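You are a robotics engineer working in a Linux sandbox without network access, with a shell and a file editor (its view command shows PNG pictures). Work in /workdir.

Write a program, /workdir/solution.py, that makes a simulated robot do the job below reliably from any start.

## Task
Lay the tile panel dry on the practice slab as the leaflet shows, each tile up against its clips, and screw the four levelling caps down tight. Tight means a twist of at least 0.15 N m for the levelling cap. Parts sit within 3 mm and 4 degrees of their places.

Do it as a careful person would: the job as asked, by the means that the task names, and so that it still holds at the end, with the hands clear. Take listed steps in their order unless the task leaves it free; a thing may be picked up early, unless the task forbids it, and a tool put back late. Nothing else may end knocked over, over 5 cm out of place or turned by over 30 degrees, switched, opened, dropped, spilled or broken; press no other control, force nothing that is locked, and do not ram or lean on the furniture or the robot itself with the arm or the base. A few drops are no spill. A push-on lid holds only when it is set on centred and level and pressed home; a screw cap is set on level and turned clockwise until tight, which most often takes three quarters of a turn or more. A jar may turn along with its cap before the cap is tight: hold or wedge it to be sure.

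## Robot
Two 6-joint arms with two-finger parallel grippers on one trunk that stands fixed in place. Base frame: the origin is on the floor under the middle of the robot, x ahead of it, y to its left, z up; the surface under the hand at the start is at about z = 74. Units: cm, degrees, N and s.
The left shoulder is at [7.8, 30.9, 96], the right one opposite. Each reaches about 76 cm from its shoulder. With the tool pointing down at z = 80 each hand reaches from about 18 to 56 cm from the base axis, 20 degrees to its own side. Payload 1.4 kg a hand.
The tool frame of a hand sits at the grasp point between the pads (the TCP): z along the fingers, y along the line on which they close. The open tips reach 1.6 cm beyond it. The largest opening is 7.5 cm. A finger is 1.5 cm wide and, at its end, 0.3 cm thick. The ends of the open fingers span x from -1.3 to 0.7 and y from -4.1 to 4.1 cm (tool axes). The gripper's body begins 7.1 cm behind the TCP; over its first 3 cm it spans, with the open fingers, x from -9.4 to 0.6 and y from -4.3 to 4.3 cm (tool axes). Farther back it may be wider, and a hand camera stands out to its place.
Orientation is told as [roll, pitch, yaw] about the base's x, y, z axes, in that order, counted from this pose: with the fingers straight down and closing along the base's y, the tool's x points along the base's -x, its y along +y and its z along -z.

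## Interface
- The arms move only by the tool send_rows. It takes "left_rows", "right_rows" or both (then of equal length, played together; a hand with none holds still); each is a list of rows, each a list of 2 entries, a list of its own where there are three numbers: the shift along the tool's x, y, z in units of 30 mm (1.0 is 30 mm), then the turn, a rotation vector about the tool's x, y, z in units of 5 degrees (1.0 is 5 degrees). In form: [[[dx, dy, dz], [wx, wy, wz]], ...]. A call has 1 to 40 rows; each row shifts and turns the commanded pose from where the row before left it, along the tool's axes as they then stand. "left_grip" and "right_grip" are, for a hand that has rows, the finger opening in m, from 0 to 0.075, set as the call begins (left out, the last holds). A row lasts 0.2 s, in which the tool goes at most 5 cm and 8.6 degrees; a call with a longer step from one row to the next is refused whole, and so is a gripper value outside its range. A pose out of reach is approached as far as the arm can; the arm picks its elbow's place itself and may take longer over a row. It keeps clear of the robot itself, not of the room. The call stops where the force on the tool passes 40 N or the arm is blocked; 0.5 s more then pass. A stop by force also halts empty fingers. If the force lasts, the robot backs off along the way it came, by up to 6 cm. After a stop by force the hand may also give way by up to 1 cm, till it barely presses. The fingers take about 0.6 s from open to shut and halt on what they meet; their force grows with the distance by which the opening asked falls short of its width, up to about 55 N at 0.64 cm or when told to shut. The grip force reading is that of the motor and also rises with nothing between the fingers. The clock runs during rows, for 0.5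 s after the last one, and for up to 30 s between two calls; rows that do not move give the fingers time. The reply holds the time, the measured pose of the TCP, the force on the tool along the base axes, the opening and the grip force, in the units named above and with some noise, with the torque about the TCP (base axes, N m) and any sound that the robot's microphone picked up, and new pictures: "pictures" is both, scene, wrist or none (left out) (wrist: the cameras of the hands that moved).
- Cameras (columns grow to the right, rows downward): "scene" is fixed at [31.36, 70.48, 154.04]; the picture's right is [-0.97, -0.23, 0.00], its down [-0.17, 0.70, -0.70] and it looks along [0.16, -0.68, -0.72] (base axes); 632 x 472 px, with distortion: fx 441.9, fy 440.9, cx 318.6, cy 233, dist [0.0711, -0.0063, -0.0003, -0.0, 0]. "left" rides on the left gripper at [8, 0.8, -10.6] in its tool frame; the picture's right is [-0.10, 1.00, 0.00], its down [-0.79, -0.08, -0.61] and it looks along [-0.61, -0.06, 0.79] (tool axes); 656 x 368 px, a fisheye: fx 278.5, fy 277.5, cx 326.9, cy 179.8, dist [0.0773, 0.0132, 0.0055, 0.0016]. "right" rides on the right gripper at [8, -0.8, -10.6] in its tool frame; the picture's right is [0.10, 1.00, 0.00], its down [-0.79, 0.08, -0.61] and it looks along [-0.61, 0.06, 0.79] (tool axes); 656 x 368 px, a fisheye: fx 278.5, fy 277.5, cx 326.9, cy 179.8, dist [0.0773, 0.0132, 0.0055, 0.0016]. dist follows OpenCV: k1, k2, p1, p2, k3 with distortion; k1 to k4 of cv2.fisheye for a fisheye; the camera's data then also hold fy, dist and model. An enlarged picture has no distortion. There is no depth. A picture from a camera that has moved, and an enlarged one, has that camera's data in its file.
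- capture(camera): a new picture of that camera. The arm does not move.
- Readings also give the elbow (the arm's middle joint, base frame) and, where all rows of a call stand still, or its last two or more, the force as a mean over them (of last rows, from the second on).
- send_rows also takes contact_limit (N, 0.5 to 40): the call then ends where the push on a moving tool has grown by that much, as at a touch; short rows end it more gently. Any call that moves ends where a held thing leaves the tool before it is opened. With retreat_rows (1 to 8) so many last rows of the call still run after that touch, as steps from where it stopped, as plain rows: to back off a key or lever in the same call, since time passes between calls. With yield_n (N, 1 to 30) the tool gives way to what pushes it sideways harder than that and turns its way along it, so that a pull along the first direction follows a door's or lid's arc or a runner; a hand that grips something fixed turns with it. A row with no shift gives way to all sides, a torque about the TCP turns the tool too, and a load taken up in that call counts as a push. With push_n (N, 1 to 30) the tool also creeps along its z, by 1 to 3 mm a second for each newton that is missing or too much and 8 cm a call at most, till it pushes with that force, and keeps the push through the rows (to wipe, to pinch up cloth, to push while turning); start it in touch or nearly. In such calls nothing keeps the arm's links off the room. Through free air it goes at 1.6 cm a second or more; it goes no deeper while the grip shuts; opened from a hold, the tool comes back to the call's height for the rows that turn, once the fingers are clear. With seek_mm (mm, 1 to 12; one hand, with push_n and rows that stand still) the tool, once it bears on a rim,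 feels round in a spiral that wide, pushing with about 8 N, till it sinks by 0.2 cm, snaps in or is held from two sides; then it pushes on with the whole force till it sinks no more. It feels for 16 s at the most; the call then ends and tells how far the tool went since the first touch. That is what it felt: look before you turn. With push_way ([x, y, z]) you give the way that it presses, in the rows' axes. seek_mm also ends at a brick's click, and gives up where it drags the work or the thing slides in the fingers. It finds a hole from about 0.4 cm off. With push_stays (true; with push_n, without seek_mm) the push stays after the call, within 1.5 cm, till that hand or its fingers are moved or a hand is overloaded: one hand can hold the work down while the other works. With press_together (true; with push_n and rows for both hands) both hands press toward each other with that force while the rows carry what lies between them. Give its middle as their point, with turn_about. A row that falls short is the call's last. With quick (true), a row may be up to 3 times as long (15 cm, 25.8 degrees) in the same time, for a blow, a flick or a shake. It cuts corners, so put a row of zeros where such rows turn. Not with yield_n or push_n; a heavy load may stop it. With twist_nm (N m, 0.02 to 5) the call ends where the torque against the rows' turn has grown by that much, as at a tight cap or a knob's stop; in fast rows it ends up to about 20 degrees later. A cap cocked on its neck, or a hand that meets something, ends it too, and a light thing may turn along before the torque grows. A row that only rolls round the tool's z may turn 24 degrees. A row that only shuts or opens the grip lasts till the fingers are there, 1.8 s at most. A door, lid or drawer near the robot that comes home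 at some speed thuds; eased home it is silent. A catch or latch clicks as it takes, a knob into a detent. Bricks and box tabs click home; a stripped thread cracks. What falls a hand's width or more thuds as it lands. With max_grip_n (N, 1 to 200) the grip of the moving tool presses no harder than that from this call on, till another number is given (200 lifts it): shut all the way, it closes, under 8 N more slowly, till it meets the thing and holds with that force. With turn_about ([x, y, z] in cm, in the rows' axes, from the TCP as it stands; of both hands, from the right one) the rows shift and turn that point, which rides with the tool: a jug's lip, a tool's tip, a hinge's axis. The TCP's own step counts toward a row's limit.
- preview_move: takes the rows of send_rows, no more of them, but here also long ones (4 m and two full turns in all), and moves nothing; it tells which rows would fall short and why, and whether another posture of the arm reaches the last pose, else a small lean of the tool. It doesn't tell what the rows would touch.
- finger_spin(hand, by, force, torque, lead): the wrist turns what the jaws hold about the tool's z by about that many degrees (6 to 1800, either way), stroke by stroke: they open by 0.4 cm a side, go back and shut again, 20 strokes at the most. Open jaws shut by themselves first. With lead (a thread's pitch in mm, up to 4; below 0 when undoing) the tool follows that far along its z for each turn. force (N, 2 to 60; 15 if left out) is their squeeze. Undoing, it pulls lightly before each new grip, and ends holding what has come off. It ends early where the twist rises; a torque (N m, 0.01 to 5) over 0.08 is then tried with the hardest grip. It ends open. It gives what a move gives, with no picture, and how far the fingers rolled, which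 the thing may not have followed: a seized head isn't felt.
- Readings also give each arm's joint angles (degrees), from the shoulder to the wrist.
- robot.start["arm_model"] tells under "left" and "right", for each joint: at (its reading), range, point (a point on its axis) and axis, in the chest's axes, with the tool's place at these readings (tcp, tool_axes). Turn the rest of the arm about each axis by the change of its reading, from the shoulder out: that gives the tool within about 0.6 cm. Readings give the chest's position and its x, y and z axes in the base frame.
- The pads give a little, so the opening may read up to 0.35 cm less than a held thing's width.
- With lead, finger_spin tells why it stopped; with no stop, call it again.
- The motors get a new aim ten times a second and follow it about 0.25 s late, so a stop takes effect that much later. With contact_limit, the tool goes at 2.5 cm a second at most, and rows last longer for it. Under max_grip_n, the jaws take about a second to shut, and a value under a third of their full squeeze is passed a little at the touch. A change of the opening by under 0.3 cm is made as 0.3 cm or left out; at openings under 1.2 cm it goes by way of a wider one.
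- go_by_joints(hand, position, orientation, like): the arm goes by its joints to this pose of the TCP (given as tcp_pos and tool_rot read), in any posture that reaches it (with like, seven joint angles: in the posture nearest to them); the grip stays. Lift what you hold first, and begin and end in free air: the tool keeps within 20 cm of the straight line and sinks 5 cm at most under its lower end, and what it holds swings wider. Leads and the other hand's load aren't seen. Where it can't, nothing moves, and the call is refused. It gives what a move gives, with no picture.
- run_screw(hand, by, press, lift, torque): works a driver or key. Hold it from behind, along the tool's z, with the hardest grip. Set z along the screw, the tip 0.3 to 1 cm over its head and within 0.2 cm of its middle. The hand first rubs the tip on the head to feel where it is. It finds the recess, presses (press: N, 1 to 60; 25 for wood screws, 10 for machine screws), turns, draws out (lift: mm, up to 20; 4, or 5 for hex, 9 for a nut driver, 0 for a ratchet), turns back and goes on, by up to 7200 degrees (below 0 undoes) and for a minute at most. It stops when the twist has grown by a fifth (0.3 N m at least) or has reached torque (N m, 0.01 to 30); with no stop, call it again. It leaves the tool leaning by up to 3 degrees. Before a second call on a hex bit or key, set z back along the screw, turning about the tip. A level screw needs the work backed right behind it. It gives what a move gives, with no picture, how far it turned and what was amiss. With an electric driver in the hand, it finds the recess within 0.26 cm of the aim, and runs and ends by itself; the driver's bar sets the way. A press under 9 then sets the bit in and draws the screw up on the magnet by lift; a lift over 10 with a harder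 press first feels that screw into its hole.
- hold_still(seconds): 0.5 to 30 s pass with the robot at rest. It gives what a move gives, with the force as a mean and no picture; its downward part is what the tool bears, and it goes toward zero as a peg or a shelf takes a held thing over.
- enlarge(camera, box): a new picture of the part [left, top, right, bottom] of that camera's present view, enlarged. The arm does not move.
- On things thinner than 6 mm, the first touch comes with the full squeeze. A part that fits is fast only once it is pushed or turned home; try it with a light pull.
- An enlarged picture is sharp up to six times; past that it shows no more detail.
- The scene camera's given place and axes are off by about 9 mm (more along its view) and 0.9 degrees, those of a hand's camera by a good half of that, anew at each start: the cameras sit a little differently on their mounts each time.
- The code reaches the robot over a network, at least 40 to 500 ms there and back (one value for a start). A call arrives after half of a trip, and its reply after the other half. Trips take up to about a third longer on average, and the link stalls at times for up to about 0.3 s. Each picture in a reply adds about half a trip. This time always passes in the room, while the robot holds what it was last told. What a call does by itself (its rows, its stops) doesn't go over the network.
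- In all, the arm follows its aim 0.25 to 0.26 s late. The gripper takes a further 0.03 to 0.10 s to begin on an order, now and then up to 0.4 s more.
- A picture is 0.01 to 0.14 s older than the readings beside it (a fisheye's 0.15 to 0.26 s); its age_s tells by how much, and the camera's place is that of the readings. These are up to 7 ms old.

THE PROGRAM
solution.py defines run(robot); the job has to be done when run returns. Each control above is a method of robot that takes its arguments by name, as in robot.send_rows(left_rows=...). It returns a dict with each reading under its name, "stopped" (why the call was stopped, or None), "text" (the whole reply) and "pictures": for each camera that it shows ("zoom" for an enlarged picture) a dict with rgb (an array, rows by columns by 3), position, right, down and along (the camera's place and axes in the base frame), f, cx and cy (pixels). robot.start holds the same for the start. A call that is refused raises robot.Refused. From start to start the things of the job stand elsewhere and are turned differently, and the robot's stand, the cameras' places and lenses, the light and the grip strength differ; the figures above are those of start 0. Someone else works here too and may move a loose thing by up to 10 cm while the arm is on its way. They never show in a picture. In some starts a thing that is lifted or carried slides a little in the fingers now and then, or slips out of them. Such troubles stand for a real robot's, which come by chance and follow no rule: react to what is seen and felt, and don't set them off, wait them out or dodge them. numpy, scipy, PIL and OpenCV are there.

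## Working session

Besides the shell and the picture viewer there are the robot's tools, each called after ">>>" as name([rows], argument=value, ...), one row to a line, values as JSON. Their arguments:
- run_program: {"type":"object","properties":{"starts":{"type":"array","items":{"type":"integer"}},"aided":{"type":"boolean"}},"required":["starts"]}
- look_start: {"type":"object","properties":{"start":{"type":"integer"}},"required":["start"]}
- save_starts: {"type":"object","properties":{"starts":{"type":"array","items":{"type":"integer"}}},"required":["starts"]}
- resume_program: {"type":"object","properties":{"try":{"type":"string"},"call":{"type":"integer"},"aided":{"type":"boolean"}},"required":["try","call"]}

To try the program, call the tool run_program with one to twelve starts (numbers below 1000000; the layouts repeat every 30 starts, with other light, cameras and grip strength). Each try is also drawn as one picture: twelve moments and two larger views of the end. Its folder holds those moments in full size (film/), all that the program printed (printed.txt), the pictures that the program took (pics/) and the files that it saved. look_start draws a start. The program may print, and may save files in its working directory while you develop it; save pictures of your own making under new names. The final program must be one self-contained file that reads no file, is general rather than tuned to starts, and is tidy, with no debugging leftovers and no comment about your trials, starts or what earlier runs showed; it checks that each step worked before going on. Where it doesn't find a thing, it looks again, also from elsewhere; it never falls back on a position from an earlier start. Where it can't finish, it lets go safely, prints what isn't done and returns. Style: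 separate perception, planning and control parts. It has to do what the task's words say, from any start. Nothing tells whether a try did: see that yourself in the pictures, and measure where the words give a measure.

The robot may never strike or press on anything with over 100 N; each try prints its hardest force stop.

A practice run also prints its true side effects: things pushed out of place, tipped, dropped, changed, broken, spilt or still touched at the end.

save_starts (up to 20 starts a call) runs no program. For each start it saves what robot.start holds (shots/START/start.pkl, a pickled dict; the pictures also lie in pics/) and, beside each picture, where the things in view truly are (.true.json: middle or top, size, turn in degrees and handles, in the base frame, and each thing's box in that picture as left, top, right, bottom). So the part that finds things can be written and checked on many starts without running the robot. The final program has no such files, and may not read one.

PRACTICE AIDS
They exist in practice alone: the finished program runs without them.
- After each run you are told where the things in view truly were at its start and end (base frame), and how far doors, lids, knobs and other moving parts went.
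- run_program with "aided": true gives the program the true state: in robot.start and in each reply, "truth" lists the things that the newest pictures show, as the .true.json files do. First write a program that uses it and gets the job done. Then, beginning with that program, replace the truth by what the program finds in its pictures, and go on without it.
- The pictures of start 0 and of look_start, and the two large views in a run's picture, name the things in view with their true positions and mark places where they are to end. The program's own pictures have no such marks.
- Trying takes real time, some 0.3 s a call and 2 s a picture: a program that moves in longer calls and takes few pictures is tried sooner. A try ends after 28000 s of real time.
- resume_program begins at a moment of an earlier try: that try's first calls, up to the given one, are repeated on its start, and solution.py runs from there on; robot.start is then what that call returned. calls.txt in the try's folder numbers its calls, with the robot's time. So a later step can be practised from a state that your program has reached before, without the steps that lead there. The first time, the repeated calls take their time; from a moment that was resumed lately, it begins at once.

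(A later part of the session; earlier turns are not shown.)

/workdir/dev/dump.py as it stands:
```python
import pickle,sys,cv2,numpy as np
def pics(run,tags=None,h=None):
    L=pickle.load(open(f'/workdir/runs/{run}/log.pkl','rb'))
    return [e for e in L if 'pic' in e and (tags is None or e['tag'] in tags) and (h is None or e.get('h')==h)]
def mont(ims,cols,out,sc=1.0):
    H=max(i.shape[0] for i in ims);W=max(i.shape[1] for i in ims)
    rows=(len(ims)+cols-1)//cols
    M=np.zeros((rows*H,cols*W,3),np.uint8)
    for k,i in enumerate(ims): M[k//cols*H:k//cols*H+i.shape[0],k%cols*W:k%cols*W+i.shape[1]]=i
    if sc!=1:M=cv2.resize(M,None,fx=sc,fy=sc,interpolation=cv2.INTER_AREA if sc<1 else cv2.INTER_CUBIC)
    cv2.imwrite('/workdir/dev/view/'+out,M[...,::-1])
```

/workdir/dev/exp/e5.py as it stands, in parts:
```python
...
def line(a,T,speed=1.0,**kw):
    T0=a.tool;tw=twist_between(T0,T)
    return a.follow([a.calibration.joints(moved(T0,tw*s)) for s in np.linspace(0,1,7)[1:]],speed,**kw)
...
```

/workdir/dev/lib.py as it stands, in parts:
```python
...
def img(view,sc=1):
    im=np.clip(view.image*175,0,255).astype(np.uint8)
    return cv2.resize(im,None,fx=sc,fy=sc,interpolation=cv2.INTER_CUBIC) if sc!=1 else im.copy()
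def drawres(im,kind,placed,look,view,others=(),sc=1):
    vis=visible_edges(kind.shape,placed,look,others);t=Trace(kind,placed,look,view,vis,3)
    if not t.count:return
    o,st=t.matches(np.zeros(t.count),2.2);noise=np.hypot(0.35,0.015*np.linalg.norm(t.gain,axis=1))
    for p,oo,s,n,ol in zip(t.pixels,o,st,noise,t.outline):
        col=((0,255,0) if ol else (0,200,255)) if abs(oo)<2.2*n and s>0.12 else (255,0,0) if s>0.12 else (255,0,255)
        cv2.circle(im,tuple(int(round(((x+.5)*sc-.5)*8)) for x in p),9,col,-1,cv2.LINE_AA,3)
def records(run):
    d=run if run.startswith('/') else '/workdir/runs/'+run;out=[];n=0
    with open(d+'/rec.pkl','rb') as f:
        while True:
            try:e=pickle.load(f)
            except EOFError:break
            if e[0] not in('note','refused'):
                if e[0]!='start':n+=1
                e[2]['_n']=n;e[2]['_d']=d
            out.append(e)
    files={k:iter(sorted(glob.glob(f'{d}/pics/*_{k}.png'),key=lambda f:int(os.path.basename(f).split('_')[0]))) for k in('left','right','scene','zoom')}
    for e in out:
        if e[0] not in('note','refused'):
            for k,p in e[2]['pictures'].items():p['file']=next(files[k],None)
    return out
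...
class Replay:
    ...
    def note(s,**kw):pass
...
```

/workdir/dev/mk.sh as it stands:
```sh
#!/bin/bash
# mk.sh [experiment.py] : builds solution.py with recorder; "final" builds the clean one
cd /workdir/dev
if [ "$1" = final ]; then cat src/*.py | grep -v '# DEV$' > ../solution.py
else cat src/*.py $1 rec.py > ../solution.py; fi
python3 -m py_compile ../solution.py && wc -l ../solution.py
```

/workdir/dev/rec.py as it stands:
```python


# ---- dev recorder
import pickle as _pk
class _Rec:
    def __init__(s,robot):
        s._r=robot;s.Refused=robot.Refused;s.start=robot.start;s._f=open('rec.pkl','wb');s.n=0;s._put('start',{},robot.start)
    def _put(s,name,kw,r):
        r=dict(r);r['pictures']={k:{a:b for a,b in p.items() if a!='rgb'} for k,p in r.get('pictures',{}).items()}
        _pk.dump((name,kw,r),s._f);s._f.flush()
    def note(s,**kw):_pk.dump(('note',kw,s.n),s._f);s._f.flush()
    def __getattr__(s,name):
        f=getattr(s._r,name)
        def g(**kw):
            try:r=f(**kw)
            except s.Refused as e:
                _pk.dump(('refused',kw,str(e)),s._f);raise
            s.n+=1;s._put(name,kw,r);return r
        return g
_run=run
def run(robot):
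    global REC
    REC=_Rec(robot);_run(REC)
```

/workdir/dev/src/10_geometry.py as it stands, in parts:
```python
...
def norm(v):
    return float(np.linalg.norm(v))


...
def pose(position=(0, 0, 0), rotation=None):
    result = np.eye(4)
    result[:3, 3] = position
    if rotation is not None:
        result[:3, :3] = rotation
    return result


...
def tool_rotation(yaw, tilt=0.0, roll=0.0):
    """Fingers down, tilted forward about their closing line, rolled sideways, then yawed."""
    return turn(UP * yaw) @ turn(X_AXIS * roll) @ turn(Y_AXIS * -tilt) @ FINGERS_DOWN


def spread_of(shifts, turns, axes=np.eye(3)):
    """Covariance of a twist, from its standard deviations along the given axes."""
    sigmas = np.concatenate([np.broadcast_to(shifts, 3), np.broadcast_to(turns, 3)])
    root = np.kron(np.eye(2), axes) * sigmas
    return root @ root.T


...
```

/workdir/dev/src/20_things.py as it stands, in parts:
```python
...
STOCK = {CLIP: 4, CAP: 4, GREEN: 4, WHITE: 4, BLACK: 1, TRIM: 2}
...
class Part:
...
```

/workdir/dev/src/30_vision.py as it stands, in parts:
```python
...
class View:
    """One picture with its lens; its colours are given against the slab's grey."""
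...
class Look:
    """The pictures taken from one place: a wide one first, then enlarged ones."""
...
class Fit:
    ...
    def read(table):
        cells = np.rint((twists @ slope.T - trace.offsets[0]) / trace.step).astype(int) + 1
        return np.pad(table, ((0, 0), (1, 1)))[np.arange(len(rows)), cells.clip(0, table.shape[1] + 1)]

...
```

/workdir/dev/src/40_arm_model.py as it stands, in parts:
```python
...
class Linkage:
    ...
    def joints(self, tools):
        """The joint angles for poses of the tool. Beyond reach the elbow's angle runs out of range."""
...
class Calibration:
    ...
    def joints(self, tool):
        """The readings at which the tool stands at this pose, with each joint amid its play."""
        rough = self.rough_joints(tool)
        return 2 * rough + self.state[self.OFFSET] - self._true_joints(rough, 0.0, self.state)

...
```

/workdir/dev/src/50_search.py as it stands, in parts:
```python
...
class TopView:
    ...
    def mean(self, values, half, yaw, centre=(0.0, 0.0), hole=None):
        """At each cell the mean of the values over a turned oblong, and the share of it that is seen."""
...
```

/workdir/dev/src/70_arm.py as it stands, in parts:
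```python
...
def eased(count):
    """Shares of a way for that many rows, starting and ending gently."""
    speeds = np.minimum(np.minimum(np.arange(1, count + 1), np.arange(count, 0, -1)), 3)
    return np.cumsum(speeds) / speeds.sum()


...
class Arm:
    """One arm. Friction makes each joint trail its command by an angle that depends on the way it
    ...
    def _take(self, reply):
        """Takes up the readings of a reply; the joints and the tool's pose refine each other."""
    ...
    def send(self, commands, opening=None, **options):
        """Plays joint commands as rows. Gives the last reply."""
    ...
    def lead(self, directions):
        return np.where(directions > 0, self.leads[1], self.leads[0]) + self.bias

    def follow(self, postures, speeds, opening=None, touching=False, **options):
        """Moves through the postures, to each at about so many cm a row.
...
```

```bash
cd /workdir/runs/010_start24; cut -c1-130 printed.txt | head -135
```

```text
parts 19 []
#45 the edge trim at y = 16: right [  4.7 -34.8   1. ] yaw92 t46 r-0 cost 1.2
   at [ 0.03  0.17  0.13 -0.02 -0.48  0.47]
   width 0.87 1.0
   grip 0.83 0.61 [ 0.1  -0.02  0.03  0.49 -0.61  0.73] True
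   grip 0.87 0.61 [-0.05  0.01  0.01 -0.18 -0.46  0.14] True
  #53 put True [-2.5 15.7  1.8] yaw1 t45 r8 0.0
   hover [-0.38  0.02 -0.04  0.25  0.35  0.26]
   touch [ 0.3   0.    0.27  0.07 -0.47  0.31]
   swept [ 0.44 -0.06  0.23  0.08 -0.2   0.66]
   grip 0.78 0.61 [ 0.08  0.04  0.02 -0.41  0.15 -0.33] True
   seen  [ 0.38  0.04  0.21  0.26 -0.13  1.29]
   final [ 0.34  0.11  0.24  0.22 -0.22  1.  ]
   rest 0.42587330795389144 [ 0.01 -0.44 -0.04  0.35 -0.43 -0.09] sd [0.24 0.03 0.18 1.84 1.47 0.24] True
#67 the edge trim at y = -16: right [  9.  -38.8   1. ] yaw100 t0 r0 cost 0.1
   at [ 0.04  0.16  0.14  0.18 -0.06 -0.09]
   width 0.89 1.0
   grip 0.78 0.50 [-0.02  0.   -0.01  0.07 -0.86  0.29] False
   grip 0.85 0.49 [-0.02  0.    0.02 -0.17 -0.01 -0.13] True
  #75 put True [  0.  -16.3   1.7] yaw0 t-1 r8 0.0
   hover [ 0.11  0.14  0.35  0.15 -0.49  0.23]
   touch [ 0.01  0.05  0.37  0.26  0.15 -0.56]
   swept [ 0.43 -0.03  0.22  1.2   0.35  0.73]
   grip 0.88 0.49 [-0.05 -0.01  0.06 -0.25 -1.25 -0.09] True
   seen  [ 0.37 -0.03  0.16  1.61 -0.79  0.54]
   final [ 0.49 -0.03  0.13  1.05 -1.37 -0.2 ]
   rest 0.6403483622716407 [ 0.1   0.1  -0.04  4.11 -0.87 -0.07] sd [0.19 0.05 0.2  1.62 1.76 0.45] True
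#89 the clip at x = 3, y = 5: right [ -3.  -35.2   2. ] yaw-65 t30 r-0 cost 0.2
   at [-0.19 -0.04 -0.25 -0.34  0.77  0.5 ]
   width 0.17 0.29
   grip 0.73 0.63 [-0.36 -0.01 -0.11  0.2  -0.93 -0.21] False
   grip 0.73 0.63 [-0.01  0.    0.05  0.02  1.11 -0.08] True
  #97 put True [2.4 4.3 2.7] yaw90 t35 r-6 0.0
   hover [ 0.02 -0.06 -0.12 -1.6  -0.29  0.26]
   touch [-0.15 -0.15 -0.12  0.03  0.42 -0.44]
   swept [-0.11  0.1   0.09  1.71 -1.58  1.08]
   grip 0.73 0.63 [-0.   -0.    0.   -0.05 -0.01  0.15] True
   seen  [-0.1   0.13  0.15  1.82 -1.48  1.03]
   rest 0.7966269841269842 [-0.04  0.06  0.07 -0.92  0.31 -0.44] sd [0.01 0.08 0.07 0.45 0.26 0.26] True
#110 the clip at x = 3, y = -5: right [ -2.3 -41.1   2.1] yaw2 t10 r0 cost 0.0
   at [-0.16  0.06 -0.25  0.28  0.5   0.82]
   width 0.23 0.29
   grip 0.73 0.66 [-0.3   0.   -0.1  -0.02 -0.37 -0.15] True
   grip 0.73 0.66 [-0.01  0.    0.02  0.07 -0.12  0.07] True
  #118 put True [ 2.4 -5.9  2.9] yaw90 t16 r-6 0.0
   hover [-0.1   0.13 -0.16  0.19  0.11  0.53]
   touch [ 0.15 -0.14 -0.01 -0.02 -0.28 -0.86]
   swept [ 0.52  0.02  0.05  1.22 -2.75  0.57]
   grip 0.89 0.66 [ 0.11  0.01 -0.22 -0.64  0.72  0.18] True
   seen  [ 0.44 -0.07  0.26  0.62 -2.07  0.55]
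   rest 0.8189484126984127 [ 0.44 -0.02  0.2   0.39 -6.21  0.05] sd [0.01 0.06 0.09 0.46 0.35 0.28] True
#131 the clip at x = -3, y = 5: right [ -0.  -24.6   2.1] yaw88 t20 r0 cost 0.1
   at [-0.1   0.16 -0.24  0.11  0.64 -0.4 ]
   width 0.21 0.29
   grip 0.76 0.66 [-0.02  0.   -0.13  0.15  0.22 -0.09] True
   grip 0.74 0.67 [ 0.03 -0.   -0.05  0.09 -0.04  0.02] True
  #139 put True [-3.   4.6  2.9] yaw90 t26 r-6 0.0
   hover [-0.03  0.05  0.04 -0.19 -0.29 -0.26]
   touch [ 0.1  -0.06 -0.14  0.07  0.1   0.46]
   swept [-0.02  0.1   0.16  2.27 -1.12  0.95]
   grip 0.90 0.69 [ 0.12  0.   -0.29 -0.4  -0.26  0.04] True
   seen  [-0.05 -0.15  0.36  2.53 -0.73  1.13]
   rest 0.6073028673835127 [ 0.04  0.11 -0.05  0.51 -0.58 -0.36] sd [0.02 0.1  0.11 0.62 0.41 0.45] True
#152 the clip at x = -3, y = -5: right [ -2.5 -29.5   2.1] yaw2 t0 r0 cost 0.1
   at [ 0.13  0.04 -0.07  0.27 -0.1   0.78]
   width 0.19 0.29
   grip 0.85 0.70 [-0.01  0.   -0.38 -0.54 -0.21  0.03] True
   grip 0.90 0.72 [ 0.01  0.01  0.35  0.07  1.04 -0.23] True
  #160 put True [-2.4 -5.5  2.7] yaw90 t6 r5 0.0
   hover [-0.16  0.13 -0.25 -1.09  0.09  0.95]
   touch [-0.34 -0.21 -0.   -0.5   0.48 -0.66]
   swept [ 0.14 -0.04  0.09  1.22  0.9   0.8 ]
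   grip 0.85 0.72 [-0.01  0.01 -0.03  0.19 -0.94  0.07] True
   seen  [0.02 0.01 0.11 2.17 0.83 0.64]
   rest 0.8023796373009293 [ 0.02  0.15 -0.13  0.32 -0.49 -0.08] sd [0.02 0.07 0.12 0.55 0.31 0.33] True
#173 the black tile in row 0, column 0: right [-12.8 -32.7   0.8] yaw-0 t20 r-0 cost 0.0
   at [-0.44 -0.06 -0.22 -0.03  1.46  0.63]
   width 4.94 5.0
   grip 0.87 0.80 [-0.3   0.01 -0.15  0.31 -1.74  0.6 ] True
   grip 0.73 0.80 [-0.03  0.    0.   -0.12  0.45 -0.08] True
  #181 put True [ 0.  -0.5  1.6] yaw91 t19 r0 0.0
   hover [-0.3   0.25 -0.68 -1.01  0.22  1.33]
   touch [ 0.   -0.34  0.72 -0.08  0.65 -1.11]
   swept [ 0.08 -0.3   0.75  0.74 -0.34  0.11]
   grip 0.69 0.80 [ 0.01 -0.   -0.01 -0.01  0.1  -0.1 ] True
   seen  [ 0.15 -0.39  0.81  0.63 -0.47  0.19]
   final [ 0.37 -0.44  0.8   0.24 -0.56 -0.68]
   rest 0.5405844155844154 [ 0.32 -0.11 -0.03 -2.51 -1.05 -1.32] sd [0.02 0.07 0.09 0.37 0.64 0.19] True
#196 the white tile in row 0, column 1: left [ 2.  40.1  0.7] yaw2 t0 r0 cost 0.1
   at [ 0.2   0.07  0.03 -0.18 -0.08 -0.39]
   width 4.94 5.0
   grip 0.93 0.76 [ 0.17  0.    0.   -0.28  0.31 -0.25] True
   grip 0.90 0.74 [-0.02  0.01  0.02 -0.17 -0.12 -0.15] True
  #204 put True [ 0.  10.2  1.7] yaw-90 t-0 r-0 0.0
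   hover [ -0.13  -0.34  -0.16   0.21 -21.1  177.9 ]
   touch [ 0.17  0.37  0.04  0.75 -0.06 -0.4 ]
   swept [-0.07 -0.07  0.09  0.98  0.16  0.52]
   grip 0.97 0.53 [-0.   -0.01 -0.01  0.1   0.1   0.17] True
   seen  [-0.07 -0.03  0.07  0.94  0.23  0.35]
   final [ 0.02 -0.07  0.16  0.93 -0.13 -0.04]
   rest 0.9120370370370371 [-0.04 -0.01  0.07  0.53 -0.02 -0.12] sd [0.01 0.04 0.08 0.47 0.63 0.13] True
#221 the white tile in row 0, column -1: left [-11.   32.1   0.9] yaw-0 t20 r0 cost 0.1
   at [-0.23 -0.02 -0.2  -0.2   0.61  0.1 ]
   width 4.92 5.0
   grip 0.95 0.79 [-0.24 -0.01 -0.06 -0.11 -0.54  0.13] True
   grip 0.83 0.80 [-0.03 -0.01  0.06 -0.22 -0.28 -0.06] True
  #229 put True [ 0.  -9.9  1.7] yaw-90 t20 r-0 0.0
   hover [ -0.29  -0.4   -0.75   0.06  21.49 177.77]
STOPPED out of reach
no pick
#242 the white tile in row 0, column -1: right [-18.4 -41.3   0.8] yaw-7 t10 r-0 cost 0.2
   at [-0.21  0.18 -0.33  0.42  0.59 -0.18]
   width 4.94 5.0
   grip 0.91 0.79 [-0.39 -0.01 -0.11  0.35 -1.11 -0.14] True
   grip 0.82 0.79 [ 0.02  0.01 -0.06 -0.02  0.45  0.11] True
  #250 put True [ -0.  -10.8   1.6] yaw90 t8 r0 0.0
   hover [-0.27  0.62 -0.5   0.36 -0.03  0.65]
   touch [ 0.24 -0.02  0.71  0.29 -0.48  0.44]
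   swept [ 0.26  0.33  0.73  0.09 -0.54 -0.89]
   grip 0.83 0.77 [-0.03 -0.   -0.02  0.28 -3.03 -0.02] True
   seen  [ 0.24  0.38  0.76  3.12 -0.83 -0.91]
   final [ 0.39  0.64  1.    3.62 -1.03  0.22]
   rest 0.5513307984790875 [ 0.33 -0.01  0.34  1.82  0.64 -0.48] sd [0.03 0.12 0.1  1.01 2.42 0.19] False
#265 the green tile in row 1, column -1: left [-0.4 32.1  0.9] yaw-0 t46 r-0 cost 2.8
   at [-0.07  0.21 -0.07  0.17 -0.22 -0.  ]
   width 4.9 5.0
   grip 0.76 0.81 [ 0.08 -0.    0.09 -0.06  0.17  0.08] True
   grip 0.63 0.81 [ 0.01 -0.01 -0.03  0.02 -0.11  0.19] True
  #273 put True [ 6.6 -8.3  2.3] yaw-90 t45 r-14 1.3
   hover [ -0.06   0.08  -0.31  41.51  20.77 173.52]
STOPPED stopped in row 40 (left hand): the arm was blocked; the commanded pose is now the measured one
Traceback (most recent call last):
  File "solution.py", line 2010, in run
    h.lower(pk.arm,pu.way)
    ~~~~~~~^^^^^^^^^^^^^^^
```

View /workdir/runs/010_start24/film.png

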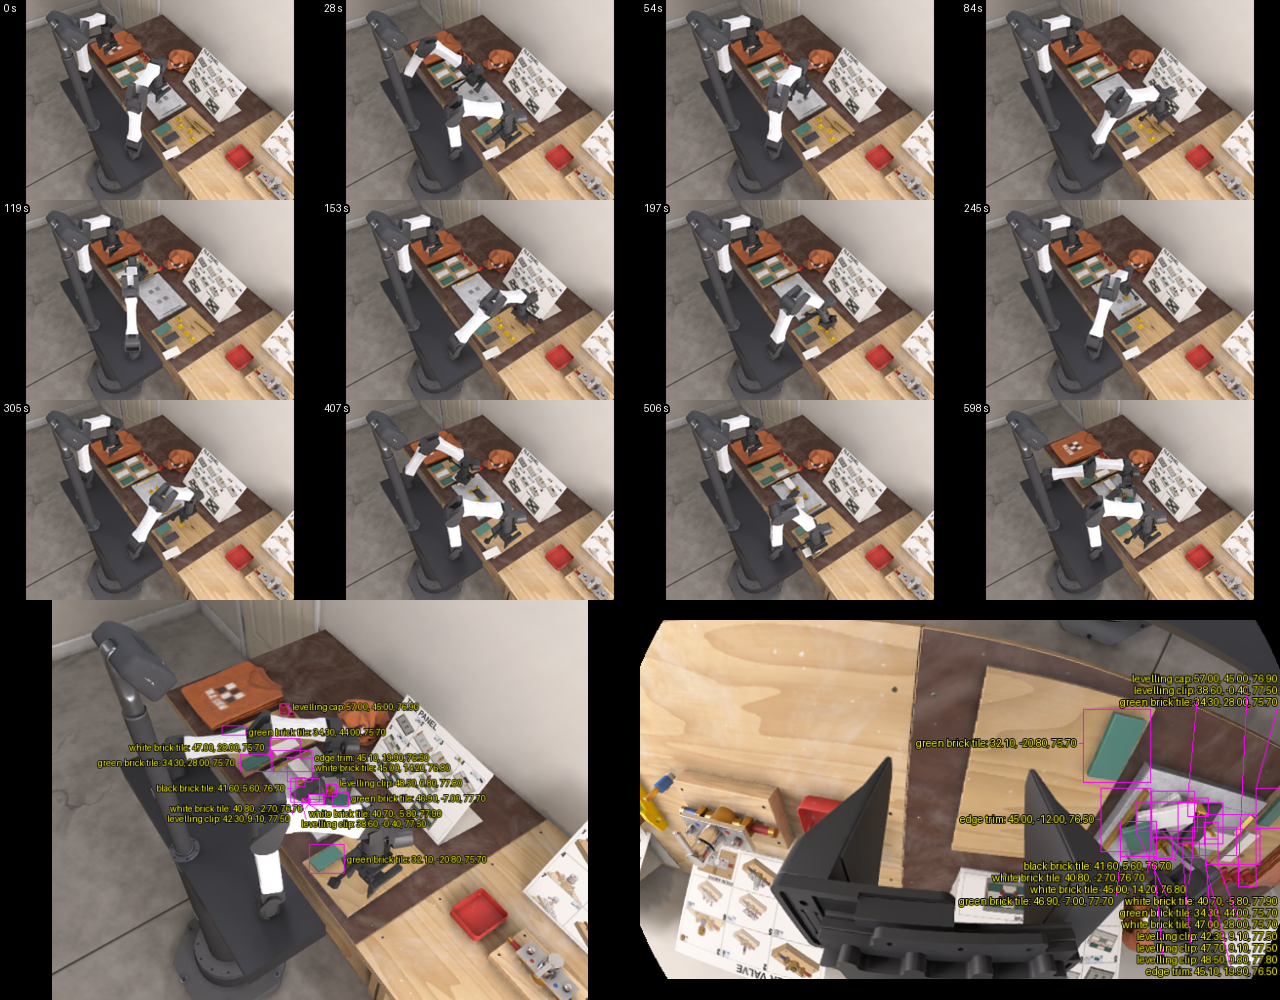

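```bash
cd /workdir/dev; cat > an1.py <<'EOF'
exec(open('/workdir/dev/lib.py').read())
def follows(run):
    R=records(run);o=[]
    for i,e in enumerate(R):
        if e[0]=='note' and e[1].get('tag')=='follow':
            f=dict(e[1]);f['n']=e[2];f['call']=R[i-1];h=f['hand']
            nx=next((x for x in R[i+1:] if x[0]!='note'),None)
            f['next']=np.delete(nx[2][h+'_joint angles'],2) if nx and nx[0]=='send_rows' and len(nx[1].get(h+'_rows',[]))==1 else None
            f['rows']=len(R[i-1][1].get(h+'_rows',[]));o.append(f)
    return o
if __name__=='__main__':
  for f in follows(sys.argv[1]):
    if int(sys.argv[2])<=f['n']<=int(sys.argv[3]):
        play=np.array((0.22, 0.06, 0.02, 0.05, 0.15, 0.13))
        print(f['n'],f['hand'][0],f['rows'],(f['load'] or '-')[:4],'run',(f['run']*f['dirs']).round(1),'err',f['q']-play*f['slack']-f['goal'],'trail',f['cmd']-f['q'],'creep',None if f['next'] is None else (f['next']-f['q']).round(1))
EOF
python3 an1.py 010_start24 84 180 | sed 's/  */ /g'
```

```text
87 r 13 - run [-12.7 -28.1 47.3 -28.8 36.9 50.2] err [-0.07 -0.03 -0.55 0.49 -0.46 -0.35] trail [-0.33 -1.88 1.19 -1.27 1.32 1.37] creep [-0. -0. 0.2 -0.4 0.4 0.6]
90 r 10 - run [ 0.1 6.3 4.4 -10.4 0.2 -0.4] err [ 0.05 0.45 -0.05 0.14 0.15 -0.5 ] trail [ 0.37 1.1 0.96 -1.16 0.92 -0.42] creep [ 0.1 0. 0.3 -0.5 0.1 0. ]
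92 r 7 clip run [ 0. -4. -2.1 6.1 0. 0. ] err [-0.02 -0.25 -0.19 -0.14 -0.03 0.03] trail [ 0.34 -1.65 -1.11 1.09 0.84 -0.43] creep [ 0. -0. -0.1 0.1 -0. 0. ]
95 r 26 clip run [ 33.6 33. -54.2 1.8 -53.1 -113.4] err [-0.02 0.21 -0.27 0.19 0.56 0.04] trail [ 0.43 1.43 -0.93 0.83 -1.25 -0.95] creep [ 0. 0. -0.1 0.3 -0.1 -0.5]
98 r 9 clip run [-0.4 1.2 3.9 -5.7 -1.4 0.6] err [-0.04 -0.4 0.66 -0.16 -0.04 0.45] trail [-0.33 1.95 0.43 -0.88 -0.92 0.73] creep None
99 r 9 clip run [-0.2 -3.6 7.1 -3.3 -0.1 -0.2] err [ 0.06 0.37 -0.33 -2.05 -0.82 -0.71] trail [-0.41 -2.23 1.43 1.01 -0.14 -0.2 ] creep [-0. -0.1 0.1 0. -0. -0. ]
104 r 9 - run [ 0.3 -5.4 -1.7 6.9 0.2 0.3] err [ 0. 0.32 -0.21 -0.1 0.17 0.4 ] trail [ 0.38 -2.21 -1.26 1.25 0.73 0.66] creep [-0. -0.1 0.1 0.2 0. 0.2]
108 r 16 - run [-48.2 -18.8 29. 10.4 24.2 34.7] err [-0.05 -0.01 -0.19 0.11 0.15 0.05] trail [-0.33 -1.88 0.89 1.03 0.75 1. ] creep [ 0. -0. -0. 0. 0.1 0.2]
111 r 10 - run [-0.1 5.4 4.1 -9.3 -0.5 -0.5] err [ 0. 0.41 -0.06 0.25 -0.29 -0.73] trail [-0.35 1.11 0.86 -1.12 -0.7 -0.34] creep [-0. 0.1 0. -0.1 -0. 0. ]
113 r 7 clip run [ 0. -3.4 -2.2 5.5 0. 0. ] err [ 0.03 -0.07 -0.4 0.05 -0.04 0.03] trail [-0.36 -1.82 -1. 1.04 -0.6 -0.4 ] creep [-0. -0. -0.1 0.2 -0. -0. ]
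116 r 16 clip run [ 44.6 19.4 -34.5 10.5 -7.9 -41.8] err [ 0.08 0.09 0.01 -0.13 -0.21 -0.04] trail [ 0.33 1.46 -1.21 1.19 -0.79 -1.02] creep [ 0. 0.1 -0.2 0.2 0. -0.3]
119 r 9 clip run [-0.1 1.5 1.9 -3.5 0.3 0.4] err [-0.11 -0.26 0.25 -0.23 0.3 0.61] trail [-0.3 1.77 0.7 -0.6 0.6 0.42] creep None
120 r 9 clip run [-0.3 -3.5 6.7 -3. 0. -0.3] err [ 0.1 0.07 -0.04 -2.92 0.4 -0.52] trail [-0.48 -1.96 0.99 2.09 0.88 -0.5 ] creep [ 0. -0. -0. 0. 0. 0.]
125 r 9 - run [ 0.4 -5.2 -2.2 7.3 0.1 0.4] err [-0.05 0.14 0.08 -0.23 0.31 0.31] trail [ 0.43 -2.02 -1.52 1.36 0.56 0.73] creep [ 0. -0.1 -0.2 0.3 0.1 0.2]
129 r 8 - run [-23.8 -11.4 21.5 3.2 -10.7 -23.6] err [-0.11 -0.28 0.15 -0.03 0.46 0.08] trail [-0.27 -1.61 0.58 1.16 -1.35 -1.1 ] creep [-0.1 -0. 0. 0.1 -0.4 -0.5]
132 r 10 - run [ 0.1 4.7 4.7 -9.9 0. 1.7] err [ 0.15 0.55 -0.35 0.27 -0.14 0.57] trail [ 0.28 1.07 1. -1.07 -0.78 0.46] creep [-0. 0.1 0.1 -0.3 -0. -0. ]
134 r 7 clip run [ 0. -3.1 -2.3 5.4 0. 0. ] err [ 0.02 0.28 -0.44 0.01 -0.06 0. ] trail [ 0.29 -2.02 -1.05 1.13 -0.67 0.49] creep [-0. -0. -0.1 0.2 -0. 0. ]
137 r 14 clip run [ 33.8 10.4 -25.6 -7.4 5. 33.4] err [ 0.27 -0.06 -0.17 0.18 0.27 0.08] trail [ 0.15 1.57 -1.11 -0.99 0.44 0.95] creep [ 0. 0.2 -0. -0.1 0.2 0.2]
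140 r 9 clip run [-0.2 1.9 1.7 -3.4 -0.5 -0.3] err [-0.2 0.18 -0.37 0.41 -0.32 -0.55] trail [-0.27 1.36 1.26 -1.3 -0.91 -0.57] creep None
141 r 9 clip run [ 0. -3.4 6.5 -3. 0. 0. ] err [-0.29 0.03 -0.01 -2.21 -1.23 -0.76] trail [-0.14 -1.89 0.9 1.31 0.01 -0.33] creep [ 0. -0. 0. 0. -0. 0.]
146 r 9 - run [ 0.4 -5. -2.7 7.6 0.2 0.4] err [ 0.08 0.09 0.34 -0.53 0.44 0.39] trail [ 0.26 -1.97 -1.72 1.66 0.4 0.64] creep [ 0. -0.1 -0.2 0.3 0.2 0.1]
150 r 16 - run [-38.8 -6.4 12.3 20. 15.7 46.7] err [-0.13 -0.35 0.69 -0.48 0.14 0.02] trail [-0.23 -1.53 0.02 1.6 0.7 1.01] creep [ 0. 0. -0. 0.3 0.1 0.4]
153 r 10 - run [ 0. 4.9 3.6 -8.7 -0.5 -0.6] err [ 0.03 0.25 -0.31 -0.09 -0.22 -0.69] trail [-0.24 1.41 0.68 -0.55 -0.78 -0.41] creep [-0.1 0.2 0.1 -0. -0.1 0. ]
155 r 7 clip run [ 0. -3.1 -2.1 5.2 0. 0. ] err [ 0.07 0.37 -0.49 0.2 0. 0.04] trail [-0.16 -2.08 -1.16 1.15 -0.65 -0.32] creep [-0. -0. -0. 0.1 0. -0. ]
158 r 15 clip run [ 32.8 18.7 -35.9 17.3 -7.8 -54.4] err [ 0.24 0.31 -0.95 0.48 -0.04 0.12] trail [ 0.16 1.19 -0.46 0.76 -0.95 -1.17] creep [ 0. 0. -0. 0.3 0. -0.4]
161 r 8 clip run [-0.6 0.7 4.5 -5.2 -0.8 0.4] err [ 0.06 -0.32 0.39 0.58 0.15 0.63] trail [-0.47 1.79 0.55 -1.51 -1.09 0.33] creep None
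162 r 9 clip run [-1.6 0.8 -1.5 1. 0. -1.6] err [ 0.44 -0.33 0.06 0.31 -1.48 -0.35] trail [-0.83 1.68 -1. 0.68 0.49 -0.73] creep [-0. -0. -0. 0.1 0. -0. ]
167 r 9 - run [ -0.5 0.8 -12.2 11.9 0. -0.5] err [ 0.04 0.5 0.71 -0.56 0. -0.28] trail [-0.39 0.98 -1.95 1.66 0.04 -0.74] creep [-0.1 0.1 -0.5 0.7 0. -0.3]
171 r 16 - run [-34.4 -58. 98.6 -61.7 11.8 56.4] err [ 0.11 -0.91 0.14 0.01 0.12 0.13] trail [-0.46 -0.97 0.5 -0.84 0.69 0.89] creep [-0.1 -0. -0. -0.4 -0. 0.4]
174 r 10 - run [ 0. 11.1 4. -13.5 -0.1 -0.2] err [-0.13 0.57 -0.36 1.22 -0.21 -0.65] trail [-0.23 1.27 0.94 -2.04 -0.77 -0.45] creep [-0.1 0. 0. -0.3 -0.2 -0.2]
176 r 7 tile run [ 0. -6.2 -2.1 8.4 0. 0. ] err [ 0. 0.13 0.22 -0.31 0. 0.01] trail [-0.07 -1.56 -1.51 1.41 -0.51 -0.17] creep [ 0. -0. -0. 0.3 -0. -0. ]
179 r 16 tile run [ 35. 45.4 -80.1 -0.6 -21.2 -52. ] err [ 0.26 0.99 -0.43 0.1 0.35 -0.5 ] trail [ 0.01 0.8 -0.97 -0.91 -1.33 -0.6 ] creep [-0. 0. -0.2 0. -0.2 -0.2]
```

```bash
cd /workdir/dev; cat > exp/e7.py <<'EOF'


def run(robot):
    rng=np.random.default_rng(int(abs(robot.start['left_tcp_pos'][0])*100))
    a=Arm(robot,'right' if rng.random()<.6 else 'left');g=a.side
    for k,(P,R) in enumerate((((46,14*g,90),(-80*g,10)),((56,16*g,90),(-20*g,30)),((38,24*g,90),(0,5)))):
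        q0=a.linkage.joints(pose(P,tool_rotation(*R)));a.follow(np.linspace(a.posture,q0,8)[1:],3)
        for i in range(55):
            r=np.exp(rng.uniform(np.log(.2),np.log(5),6));d=np.where(rng.random(6)<.5+np.clip((q0-a.joints)/(8,4,4,8,8,8),-.5,.5),1,-1)
            n=int(rng.choice([1,2,4,8]));sh=eased(n) if rng.random()<.5 else np.arange(1,n+1)/n
            q=a.joints.copy();c0=a.command;lead=a.lead(d)
            cm=[q+lead]*(n>1)+[q+lead+d*r*s for s in sh]
            a.send(cm);q1=a.joints.copy();a.send([a.command]);q2=a.joints.copy();q3=None
            if i%4==0:a._take(robot.hold_still(seconds=2));q3=a.joints.copy()
            REC.note(tag='tr',k=k,hand=a.hand,q=q,c0=c0,r=r,d=d,sh=sh,cm=np.array(cm),q1=q1,q2=q2,q3=q3,c=a.command)
EOF
./mk.sh exp/e7.py
cat > vw.py <<'EOF'
exec(open('/workdir/dev/lib.py').read())
KINDS={k.name:k for k in STOCK}
def looks(run):
    """the looks of a run, with the notes that follow them"""
    R=records(run);o=[];pics=[]
    for e in R:
        if e[0]=='note':
            n=e[1]
            if n.get('tag')=='look':o.append(dict(n,n=e[2],pics=pics[-n['nv']:],notes=[]))
            elif o and e[2]==o[-1]['n']:o[-1]['notes'].append(n)
        elif e[0] not in('refused','start'):pics+=list(e[2]['pictures'].values())
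    return o
def mklook(d):
    l=Look([View(dict(p,rgb=cv2.imread(p['file'])[...,::-1].copy()),d['grey']) for p in d['pics']],d['eye'],d['tool'],d['w'],d['ok'])
    l.parts=[Part(KINDS[k],p,spread_of(.1,1),1,pl) for k,p,pl in d['parts']];return l
def show(run,ns,out,view=-1,cols=3,sc=.6,dots=True):
    L=looks(run);ims=[]
    for n in ns:
        d=min(L,key=lambda d:abs(d['n']-n));l=mklook(d);v=l.views[view];im=img(v)
        for t in d['notes']:
            if 'pose' in t and dots:drawres(im,KINDS[t['kind']],t['pose'],l,v,[p for p in l.parts if norm(p.pose[:3,3]-t['pose'][:3,3])>1.5])
        im=im[::-1,::-1].copy();cv2.putText(im,str(d['n']),(5,25),0,.9,(255,255,0),2);ims.append(im)
    mont(ims,cols,out,sc)
if __name__=='__main__':show(sys.argv[1],list(map(int,sys.argv[3:])),'a.png',-1 if 'z' in sys.argv[2] else 0,3 if 'z' in sys.argv[2] else 2,.66 if 'z' in sys.argv[2] else 1,'n' not in sys.argv[2])
EOF
python3 vw.py 010_start24 z 118 122 127 157 160 169
```

```text
2018 ../solution.py
```

View /workdir/dev/view/a.png

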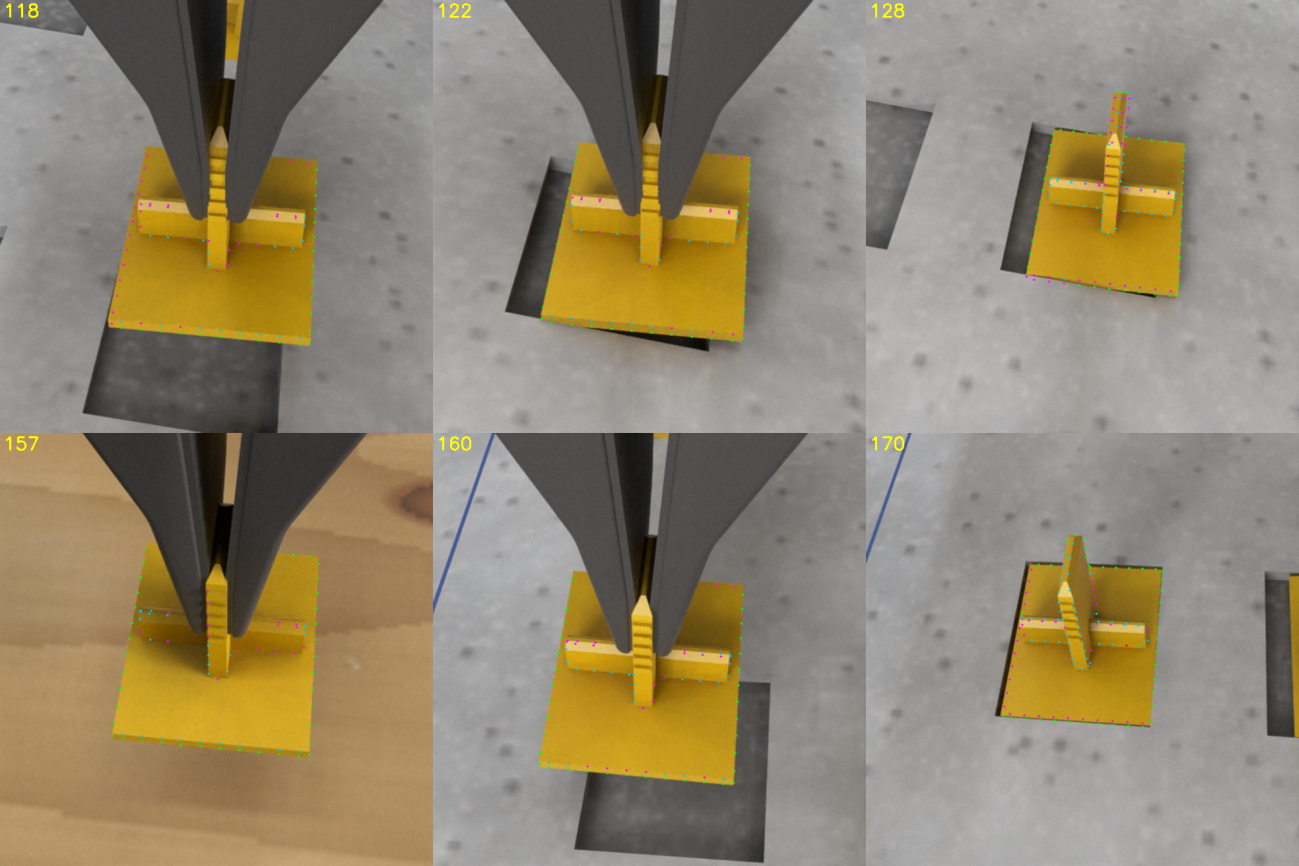

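>>> run_program(starts=[24,2,9])

```text
start 24: the program ran to its end; ended at 585 s after 375 calls; force stops 0; side effects: none; picture: runs/011_start24/film.png
truly, at the start (base frame, cm): black brick tile middle [32.4, -28.8, 75.7], turned 0.0 degrees; white brick tile middle [34.3, 36.0, 75.7], turned 0.0 degrees; white brick tile middle [47.0, 44.0, 75.7], turned 2.0 degrees; white brick tile middle [26.7, -37.2, 75.7], turned -7.0 degrees; green brick tile middle [34.3, 44.0, 75.7], turned 0.0 degrees; green brick tile middle [34.3, 28.0, 75.7], turned 2.0 degrees; white brick tile middle [47.0, 28.0, 75.7], turned -2.0 degrees; green brick tile middle [47.0, 36.0, 75.7], turned 0.0 degrees; green brick tile middle [32.1, -20.8, 75.7], turned 4.0 degrees; levelling clip middle [45.0, -20.4, 76.8], turned 88.0 degrees; levelling clip middle [42.5, -25.5, 76.8], turned 2.0 degrees; levelling clip middle [45.3, -31.2, 76.8], turned -69.0 degrees; levelling clip middle [42.9, -37.1, 76.8], turned 2.0 degrees; edge trim middle [49.6, -28.2, 75.9], turned 2.0 degrees; edge trim middle [54.0, -34.9, 75.9], turned 10.0 degrees; levelling cap middle [57.0, 45.0, 76.9], turned -90.0 degrees
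truly, at the end (base frame, cm): black brick tile middle [32.4, -28.8, 75.7], turned 0.0 degrees; white brick tile middle [34.3, 36.0, 75.7], turned 0.0 degrees; white brick tile middle [47.0, 44.0, 75.7], turned 2.0 degrees; white brick tile middle [26.7, -37.2, 75.7], turned -7.0 degrees; green brick tile middle [34.3, 44.0, 75.7], turned 0.0 degrees; green brick tile middle [34.3, 28.0, 75.7], turned 2.0 degrees; white brick tile middle [47.0, 28.0, 75.7], turned -2.0 degrees; green brick tile middle [47.0, 36.0, 75.7], turned 0.0 degrees; green brick tile middle [32.1, -20.8, 75.7], turned 4.0 degrees; levelling clip middle [45.0, -20.4, 76.8], turned 88.0 degrees; levelling clip middle [42.5, -25.5, 76.8], turned 2.0 degrees; levelling clip middle [45.3, -31.2, 76.8], turned -69.0 degrees; levelling clip middle [42.9, -37.1, 76.8], turned 2.0 degrees; edge trim middle [49.6, -28.2, 75.9], turned 2.0 degrees; edge trim middle [54.0, -34.9, 75.9], turned 10.0 degrees; levelling cap middle [57.0, 45.0, 76.9], turned -90.0 degrees

start 2: the program ran to its end; ended at 544 s after 375 calls; force stops 0; side effects: none; picture: runs/011_start2/film.png
truly, at the start (base frame, cm): black brick tile middle [42.2, -37.2, 75.7], turned -2.0 degrees; white brick tile middle [44.3, 26.0, 75.7], turned 0.0 degrees; white brick tile middle [57.0, 34.0, 75.7], turned 2.0 degrees; white brick tile middle [37.6, -47.6, 75.7], turned 131.0 degrees; green brick tile middle [44.3, 34.0, 75.7], turned 0.0 degrees; green brick tile middle [44.3, 18.0, 75.7], turned 2.0 degrees; white brick tile middle [57.0, 18.0, 75.7], turned -2.0 degrees; green brick tile middle [57.0, 26.0, 75.7], turned 0.0 degrees; green brick tile middle [42.2, -29.2, 75.7], turned 2.0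 degrees; levelling clip middle [52.3, -27.3, 76.8], turned 84.0 degrees; levelling clip middle [52.4, -34.3, 76.8], turned 0.0 degrees; levelling clip middle [52.4, -40.1, 76.8], turned 0.0 degrees; levelling clip middle [49.5, -46.1, 76.8], turned -180.0 degrees; edge trim middle [58.2, -34.7, 75.9], turned -166.0 degrees; edge trim middle [64.9, -37.2, 75.9], turned 0.0 degrees; levelling cap middle [67.0, 35.0, 76.9], turned -90.0 degrees
truly, at the end (base frame, cm): black brick tile middle [42.2, -37.2, 75.7], turned -2.0 degrees; white brick tile middle [44.3, 26.0, 75.7], turned 0.0 degrees; white brick tile middle [57.0, 34.0, 75.7], turned 2.0 degrees; white brick tile middle [37.6, -47.6, 75.7], turned 131.0 degrees; green brick tile middle [44.3, 34.0, 75.7], turned 0.0 degrees; green brick tile middle [44.3, 18.0, 75.7], turned 2.0 degrees; white brick tile middle [57.0, 18.0, 75.7], turned -2.0 degrees; green brick tile middle [57.0, 26.0, 75.7], turned 0.0 degrees; green brick tile middle [42.2, -29.2, 75.7], turned 2.0 degrees; levelling clip middle [52.3, -27.3, 76.8], turned 84.0 degrees; levelling clip middle [52.4, -34.3, 76.8], turned 0.0 degrees; levelling clip middle [52.4, -40.1, 76.8], turned 0.0 degrees; levelling clip middle [49.5, -46.1, 76.8], turned -180.0 degrees; edge trim middle [58.2, -34.7, 75.9], turned -166.0 degrees; edge trim middle [64.9, -37.2, 75.9], turned 0.0 degrees; levelling cap middle [67.0, 35.0, 76.9], turned -90.0 degrees

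start 9: the program ran to its end; ended at 498 s after 375 calls; force stops 0; side effects: none; picture: runs/011_start9/film.png
truly, at the start (base frame, cm): black brick tile middle [38.3, -45.7, 75.7], turned -1.0 degrees; white brick tile middle [39.1, 19.7, 75.7], turned 2.0 degrees; white brick tile middle [51.5, 28.1, 75.7], turned 4.0 degrees; white brick tile middle [33.2, -53.3, 75.7], turned -7.0 degrees; green brick tile middle [38.8, 27.7, 75.7], turned 2.0 degrees; green brick tile middle [37.5, 11.1, 75.7], turned -4.0 degrees; white brick tile middle [52.0, 12.1, 75.7], turned 0.0 degrees; green brick tile middle [51.8, 20.1, 75.7], turned 2.0 degrees; green brick tile middle [38.1, -37.7, 75.7], turned 3.0 degrees; levelling clip middle [50.4, -35.1, 76.8], turned -62.0 degrees; levelling clip middle [48.4, -42.6, 76.8], turned 1.0 degrees; levelling clip middle [48.5, -48.4, 76.8], turned 1.0 degrees; levelling clip middle [48.6, -54.2, 76.8], turned 1.0 degrees; edge trim middle [55.5, -45.4, 75.9], turned 1.0 degrees; edge trim middle [61.0, -45.3, 75.9], turned 1.0 degrees; levelling cap middle [61.5, 29.4, 76.9], turned -88.0 degrees
truly, at the end (base frame, cm): black brick tile middle [38.3, -45.7, 75.7], turned -1.0 degrees; white brick tile middle [39.1, 19.7, 75.7], turned 2.0 degrees; white brick tile middle [51.5, 28.1, 75.7], turned 4.0 degrees; white brick tile middle [33.2, -53.3, 75.7], turned -7.0 degrees; green brick tile middle [38.8, 27.7, 75.7], turned 2.0 degrees; green brick tile middle [37.5, 11.1, 75.7], turned -4.0 degrees; white brick tile middle [52.0, 12.1, 75.7], turned 0.0 degrees; green brick tile middle [51.8, 20.1, 75.7], turned 2.0 degrees; green brick tile middle [38.1, -37.7, 75.7], turned 3.0 degrees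; levelling clip middle [50.4, -35.1, 76.8], turned -62.0 degrees; levelling clip middle [48.4, -42.6, 76.8], turned 1.0 degrees; levelling clip middle [48.5, -48.4, 76.8], turned 1.0 degrees; levelling clip middle [48.6, -54.2, 76.8], turned 1.0 degrees; edge trim middle [55.5, -45.4, 75.9], turned 1.0 degrees; edge trim middle [61.0, -45.3, 75.9], turned 1.0 degrees; levelling cap middle [61.5, 29.4, 76.9], turned -88.0 degrees
```

```bash
cd /workdir/dev; cat > an2.py <<'EOF'
exec(open('/workdir/dev/lib.py').read())
D={s:[e[1] for e in records(f'011_start{s}') if e[0]=='note' and e[1]['tag']=='tr'] for s in(24,2,9)}
W,H=215,200;im=np.full((H*3,W*6,3),255,np.uint8)
for i,(s,L) in enumerate(D.items()):
    print(s,L[0]['hand'])
    A={k:np.array([t[k] for t in L]) for k in('q','q1','q2','c','r','d','k')};n=np.array([len(t['sh']) for t in L])
    tr=(A['c']-A['q2']);mv=(A['q2']-A['q'])*A['d']
    late=np.array([np.abs(t['q3']-t['q2']) for t in L if t['q3'] is not None]);print(' creep1',np.abs(A['q2']-A['q1']).mean(0),'late',late.mean(0),late.max(0))
    for j in range(6):
        o=[]
        for k in range(3):
            for d in(1,-1):
                m=(A['k']==k)&(A['d'][:,j]==d)&(mv[:,j]>.1);o.append(f'{tr[m,j].mean():.2f}±{tr[m,j].std():.2f}')
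        print('  J',j+1,*o,'stuck',(mv[:,j]<.1).mean().round(2))
        sc=(1,2.5,2,1.5,1.2,1.2)[j]
        cv2.rectangle(im,(j*W,i*H),(j*W+W-1,i*H+H-1),(0,0,0));cv2.line(im,(j*W,i*H+H//2),(j*W+W,i*H+H//2),(200,200,200))
        for t in range(len(L)):
            x=j*W+int(np.log(A['r'][t,j]/.2)/np.log(25)*(W-10))+5;y=i*H+H//2-int(tr[t,j]/sc*H/2)
            cv2.circle(im,(x,y),2,{1:(255,0,0),2:(255,150,0),4:(0,170,0),8:(0,0,255)}[n[t]],-1 if mv[t,j]>.1 else 1)
mont([im],1,'a.png')
EOF
python3 an2.py
```

```text
24 right
 creep1 [0.04 0.07 0.07 0.16 0.17 0.17] late [0.03 0.03 0.05 0.02 0.02 0.02] [0.15 0.08 0.11 0.05 0.18 0.08]
  J 1 0.41±0.15 -0.20±0.12 0.36±0.16 -0.21±0.17 0.44±0.09 -0.19±0.14 stuck 0.0
  J 2 1.25±0.23 -1.81±0.17 1.22±0.24 -1.94±0.27 1.08±0.18 -1.19±0.30 stuck 0.0
  J 3 0.76±0.27 -1.07±0.35 0.83±0.44 -0.83±0.40 0.62±0.21 -1.30±0.24 stuck 0.08
  J 4 0.79±0.21 -0.95±0.23 0.90±0.27 -1.17±0.35 0.88±0.18 -0.91±0.17 stuck 0.05
  J 5 0.75±0.13 -0.75±0.11 0.82±0.12 -0.69±0.12 0.80±0.09 -0.70±0.12 stuck 0.01
  J 6 0.66±0.13 -0.51±0.15 0.61±0.10 -0.61±0.16 0.70±0.14 -0.41±0.12 stuck 0.0
2 right
 creep1 [0.04 0.08 0.07 0.13 0.14 0.14] late [0.03 0.03 0.06 0.02 0.01 0.02] [0.07 0.07 0.1  0.1  0.06 0.09]
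  J 1 0.29±0.16 -0.26±0.16 0.29±0.14 -0.36±0.13 0.33±0.11 -0.41±0.08 stuck 0.0
  J 2 1.37±0.20 -1.56±0.26 1.41±0.18 -1.79±0.22 1.08±0.17 -1.28±0.21 stuck 0.0
  J 3 0.50±0.28 -1.31±0.22 0.48±0.22 -1.33±0.22 0.62±0.17 -1.31±0.19 stuck 0.02
  J 4 0.83±0.19 -0.69±0.20 1.01±0.19 -0.62±0.20 0.87±0.15 -0.59±0.14 stuck 0.01
  J 5 0.64±0.13 -0.82±0.11 0.59±0.14 -0.85±0.14 0.61±0.12 -0.80±0.12 stuck 0.01
  J 6 0.69±0.14 -0.75±0.13 0.68±0.13 -0.82±0.11 0.68±0.16 -0.80±0.11 stuck 0.02
9 right
 creep1 [0.04 0.09 0.06 0.14 0.16 0.15] late [0.02 0.03 0.05 0.02 0.02 0.02] [0.06 0.08 0.1  0.05 0.3  0.09]
  J 1 0.38±0.22 -0.18±0.18 0.42±0.19 -0.18±0.20 0.56±0.14 -0.07±0.15 stuck 0.0
  J 2 1.43±0.22 -1.47±0.35 1.64±0.26 -1.39±0.36 1.28±0.21 -1.14±0.19 stuck 0.01
  J 3 0.22±0.43 -1.34±0.49 -0.02±0.41 -1.74±0.45 0.03±0.21 -1.60±0.29 stuck 0.07
  J 4 0.94±0.30 -0.55±0.28 1.19±0.25 -0.42±0.35 1.10±0.22 -0.18±0.22 stuck 0.04
  J 5 0.58±0.13 -0.69±0.09 0.66±0.14 -0.59±0.12 0.67±0.13 -0.67±0.13 stuck 0.0
  J 6 0.80±0.15 -0.52±0.18 0.84±0.15 -0.52±0.13 0.93±0.14 -0.40±0.13 stuck 0.01
```

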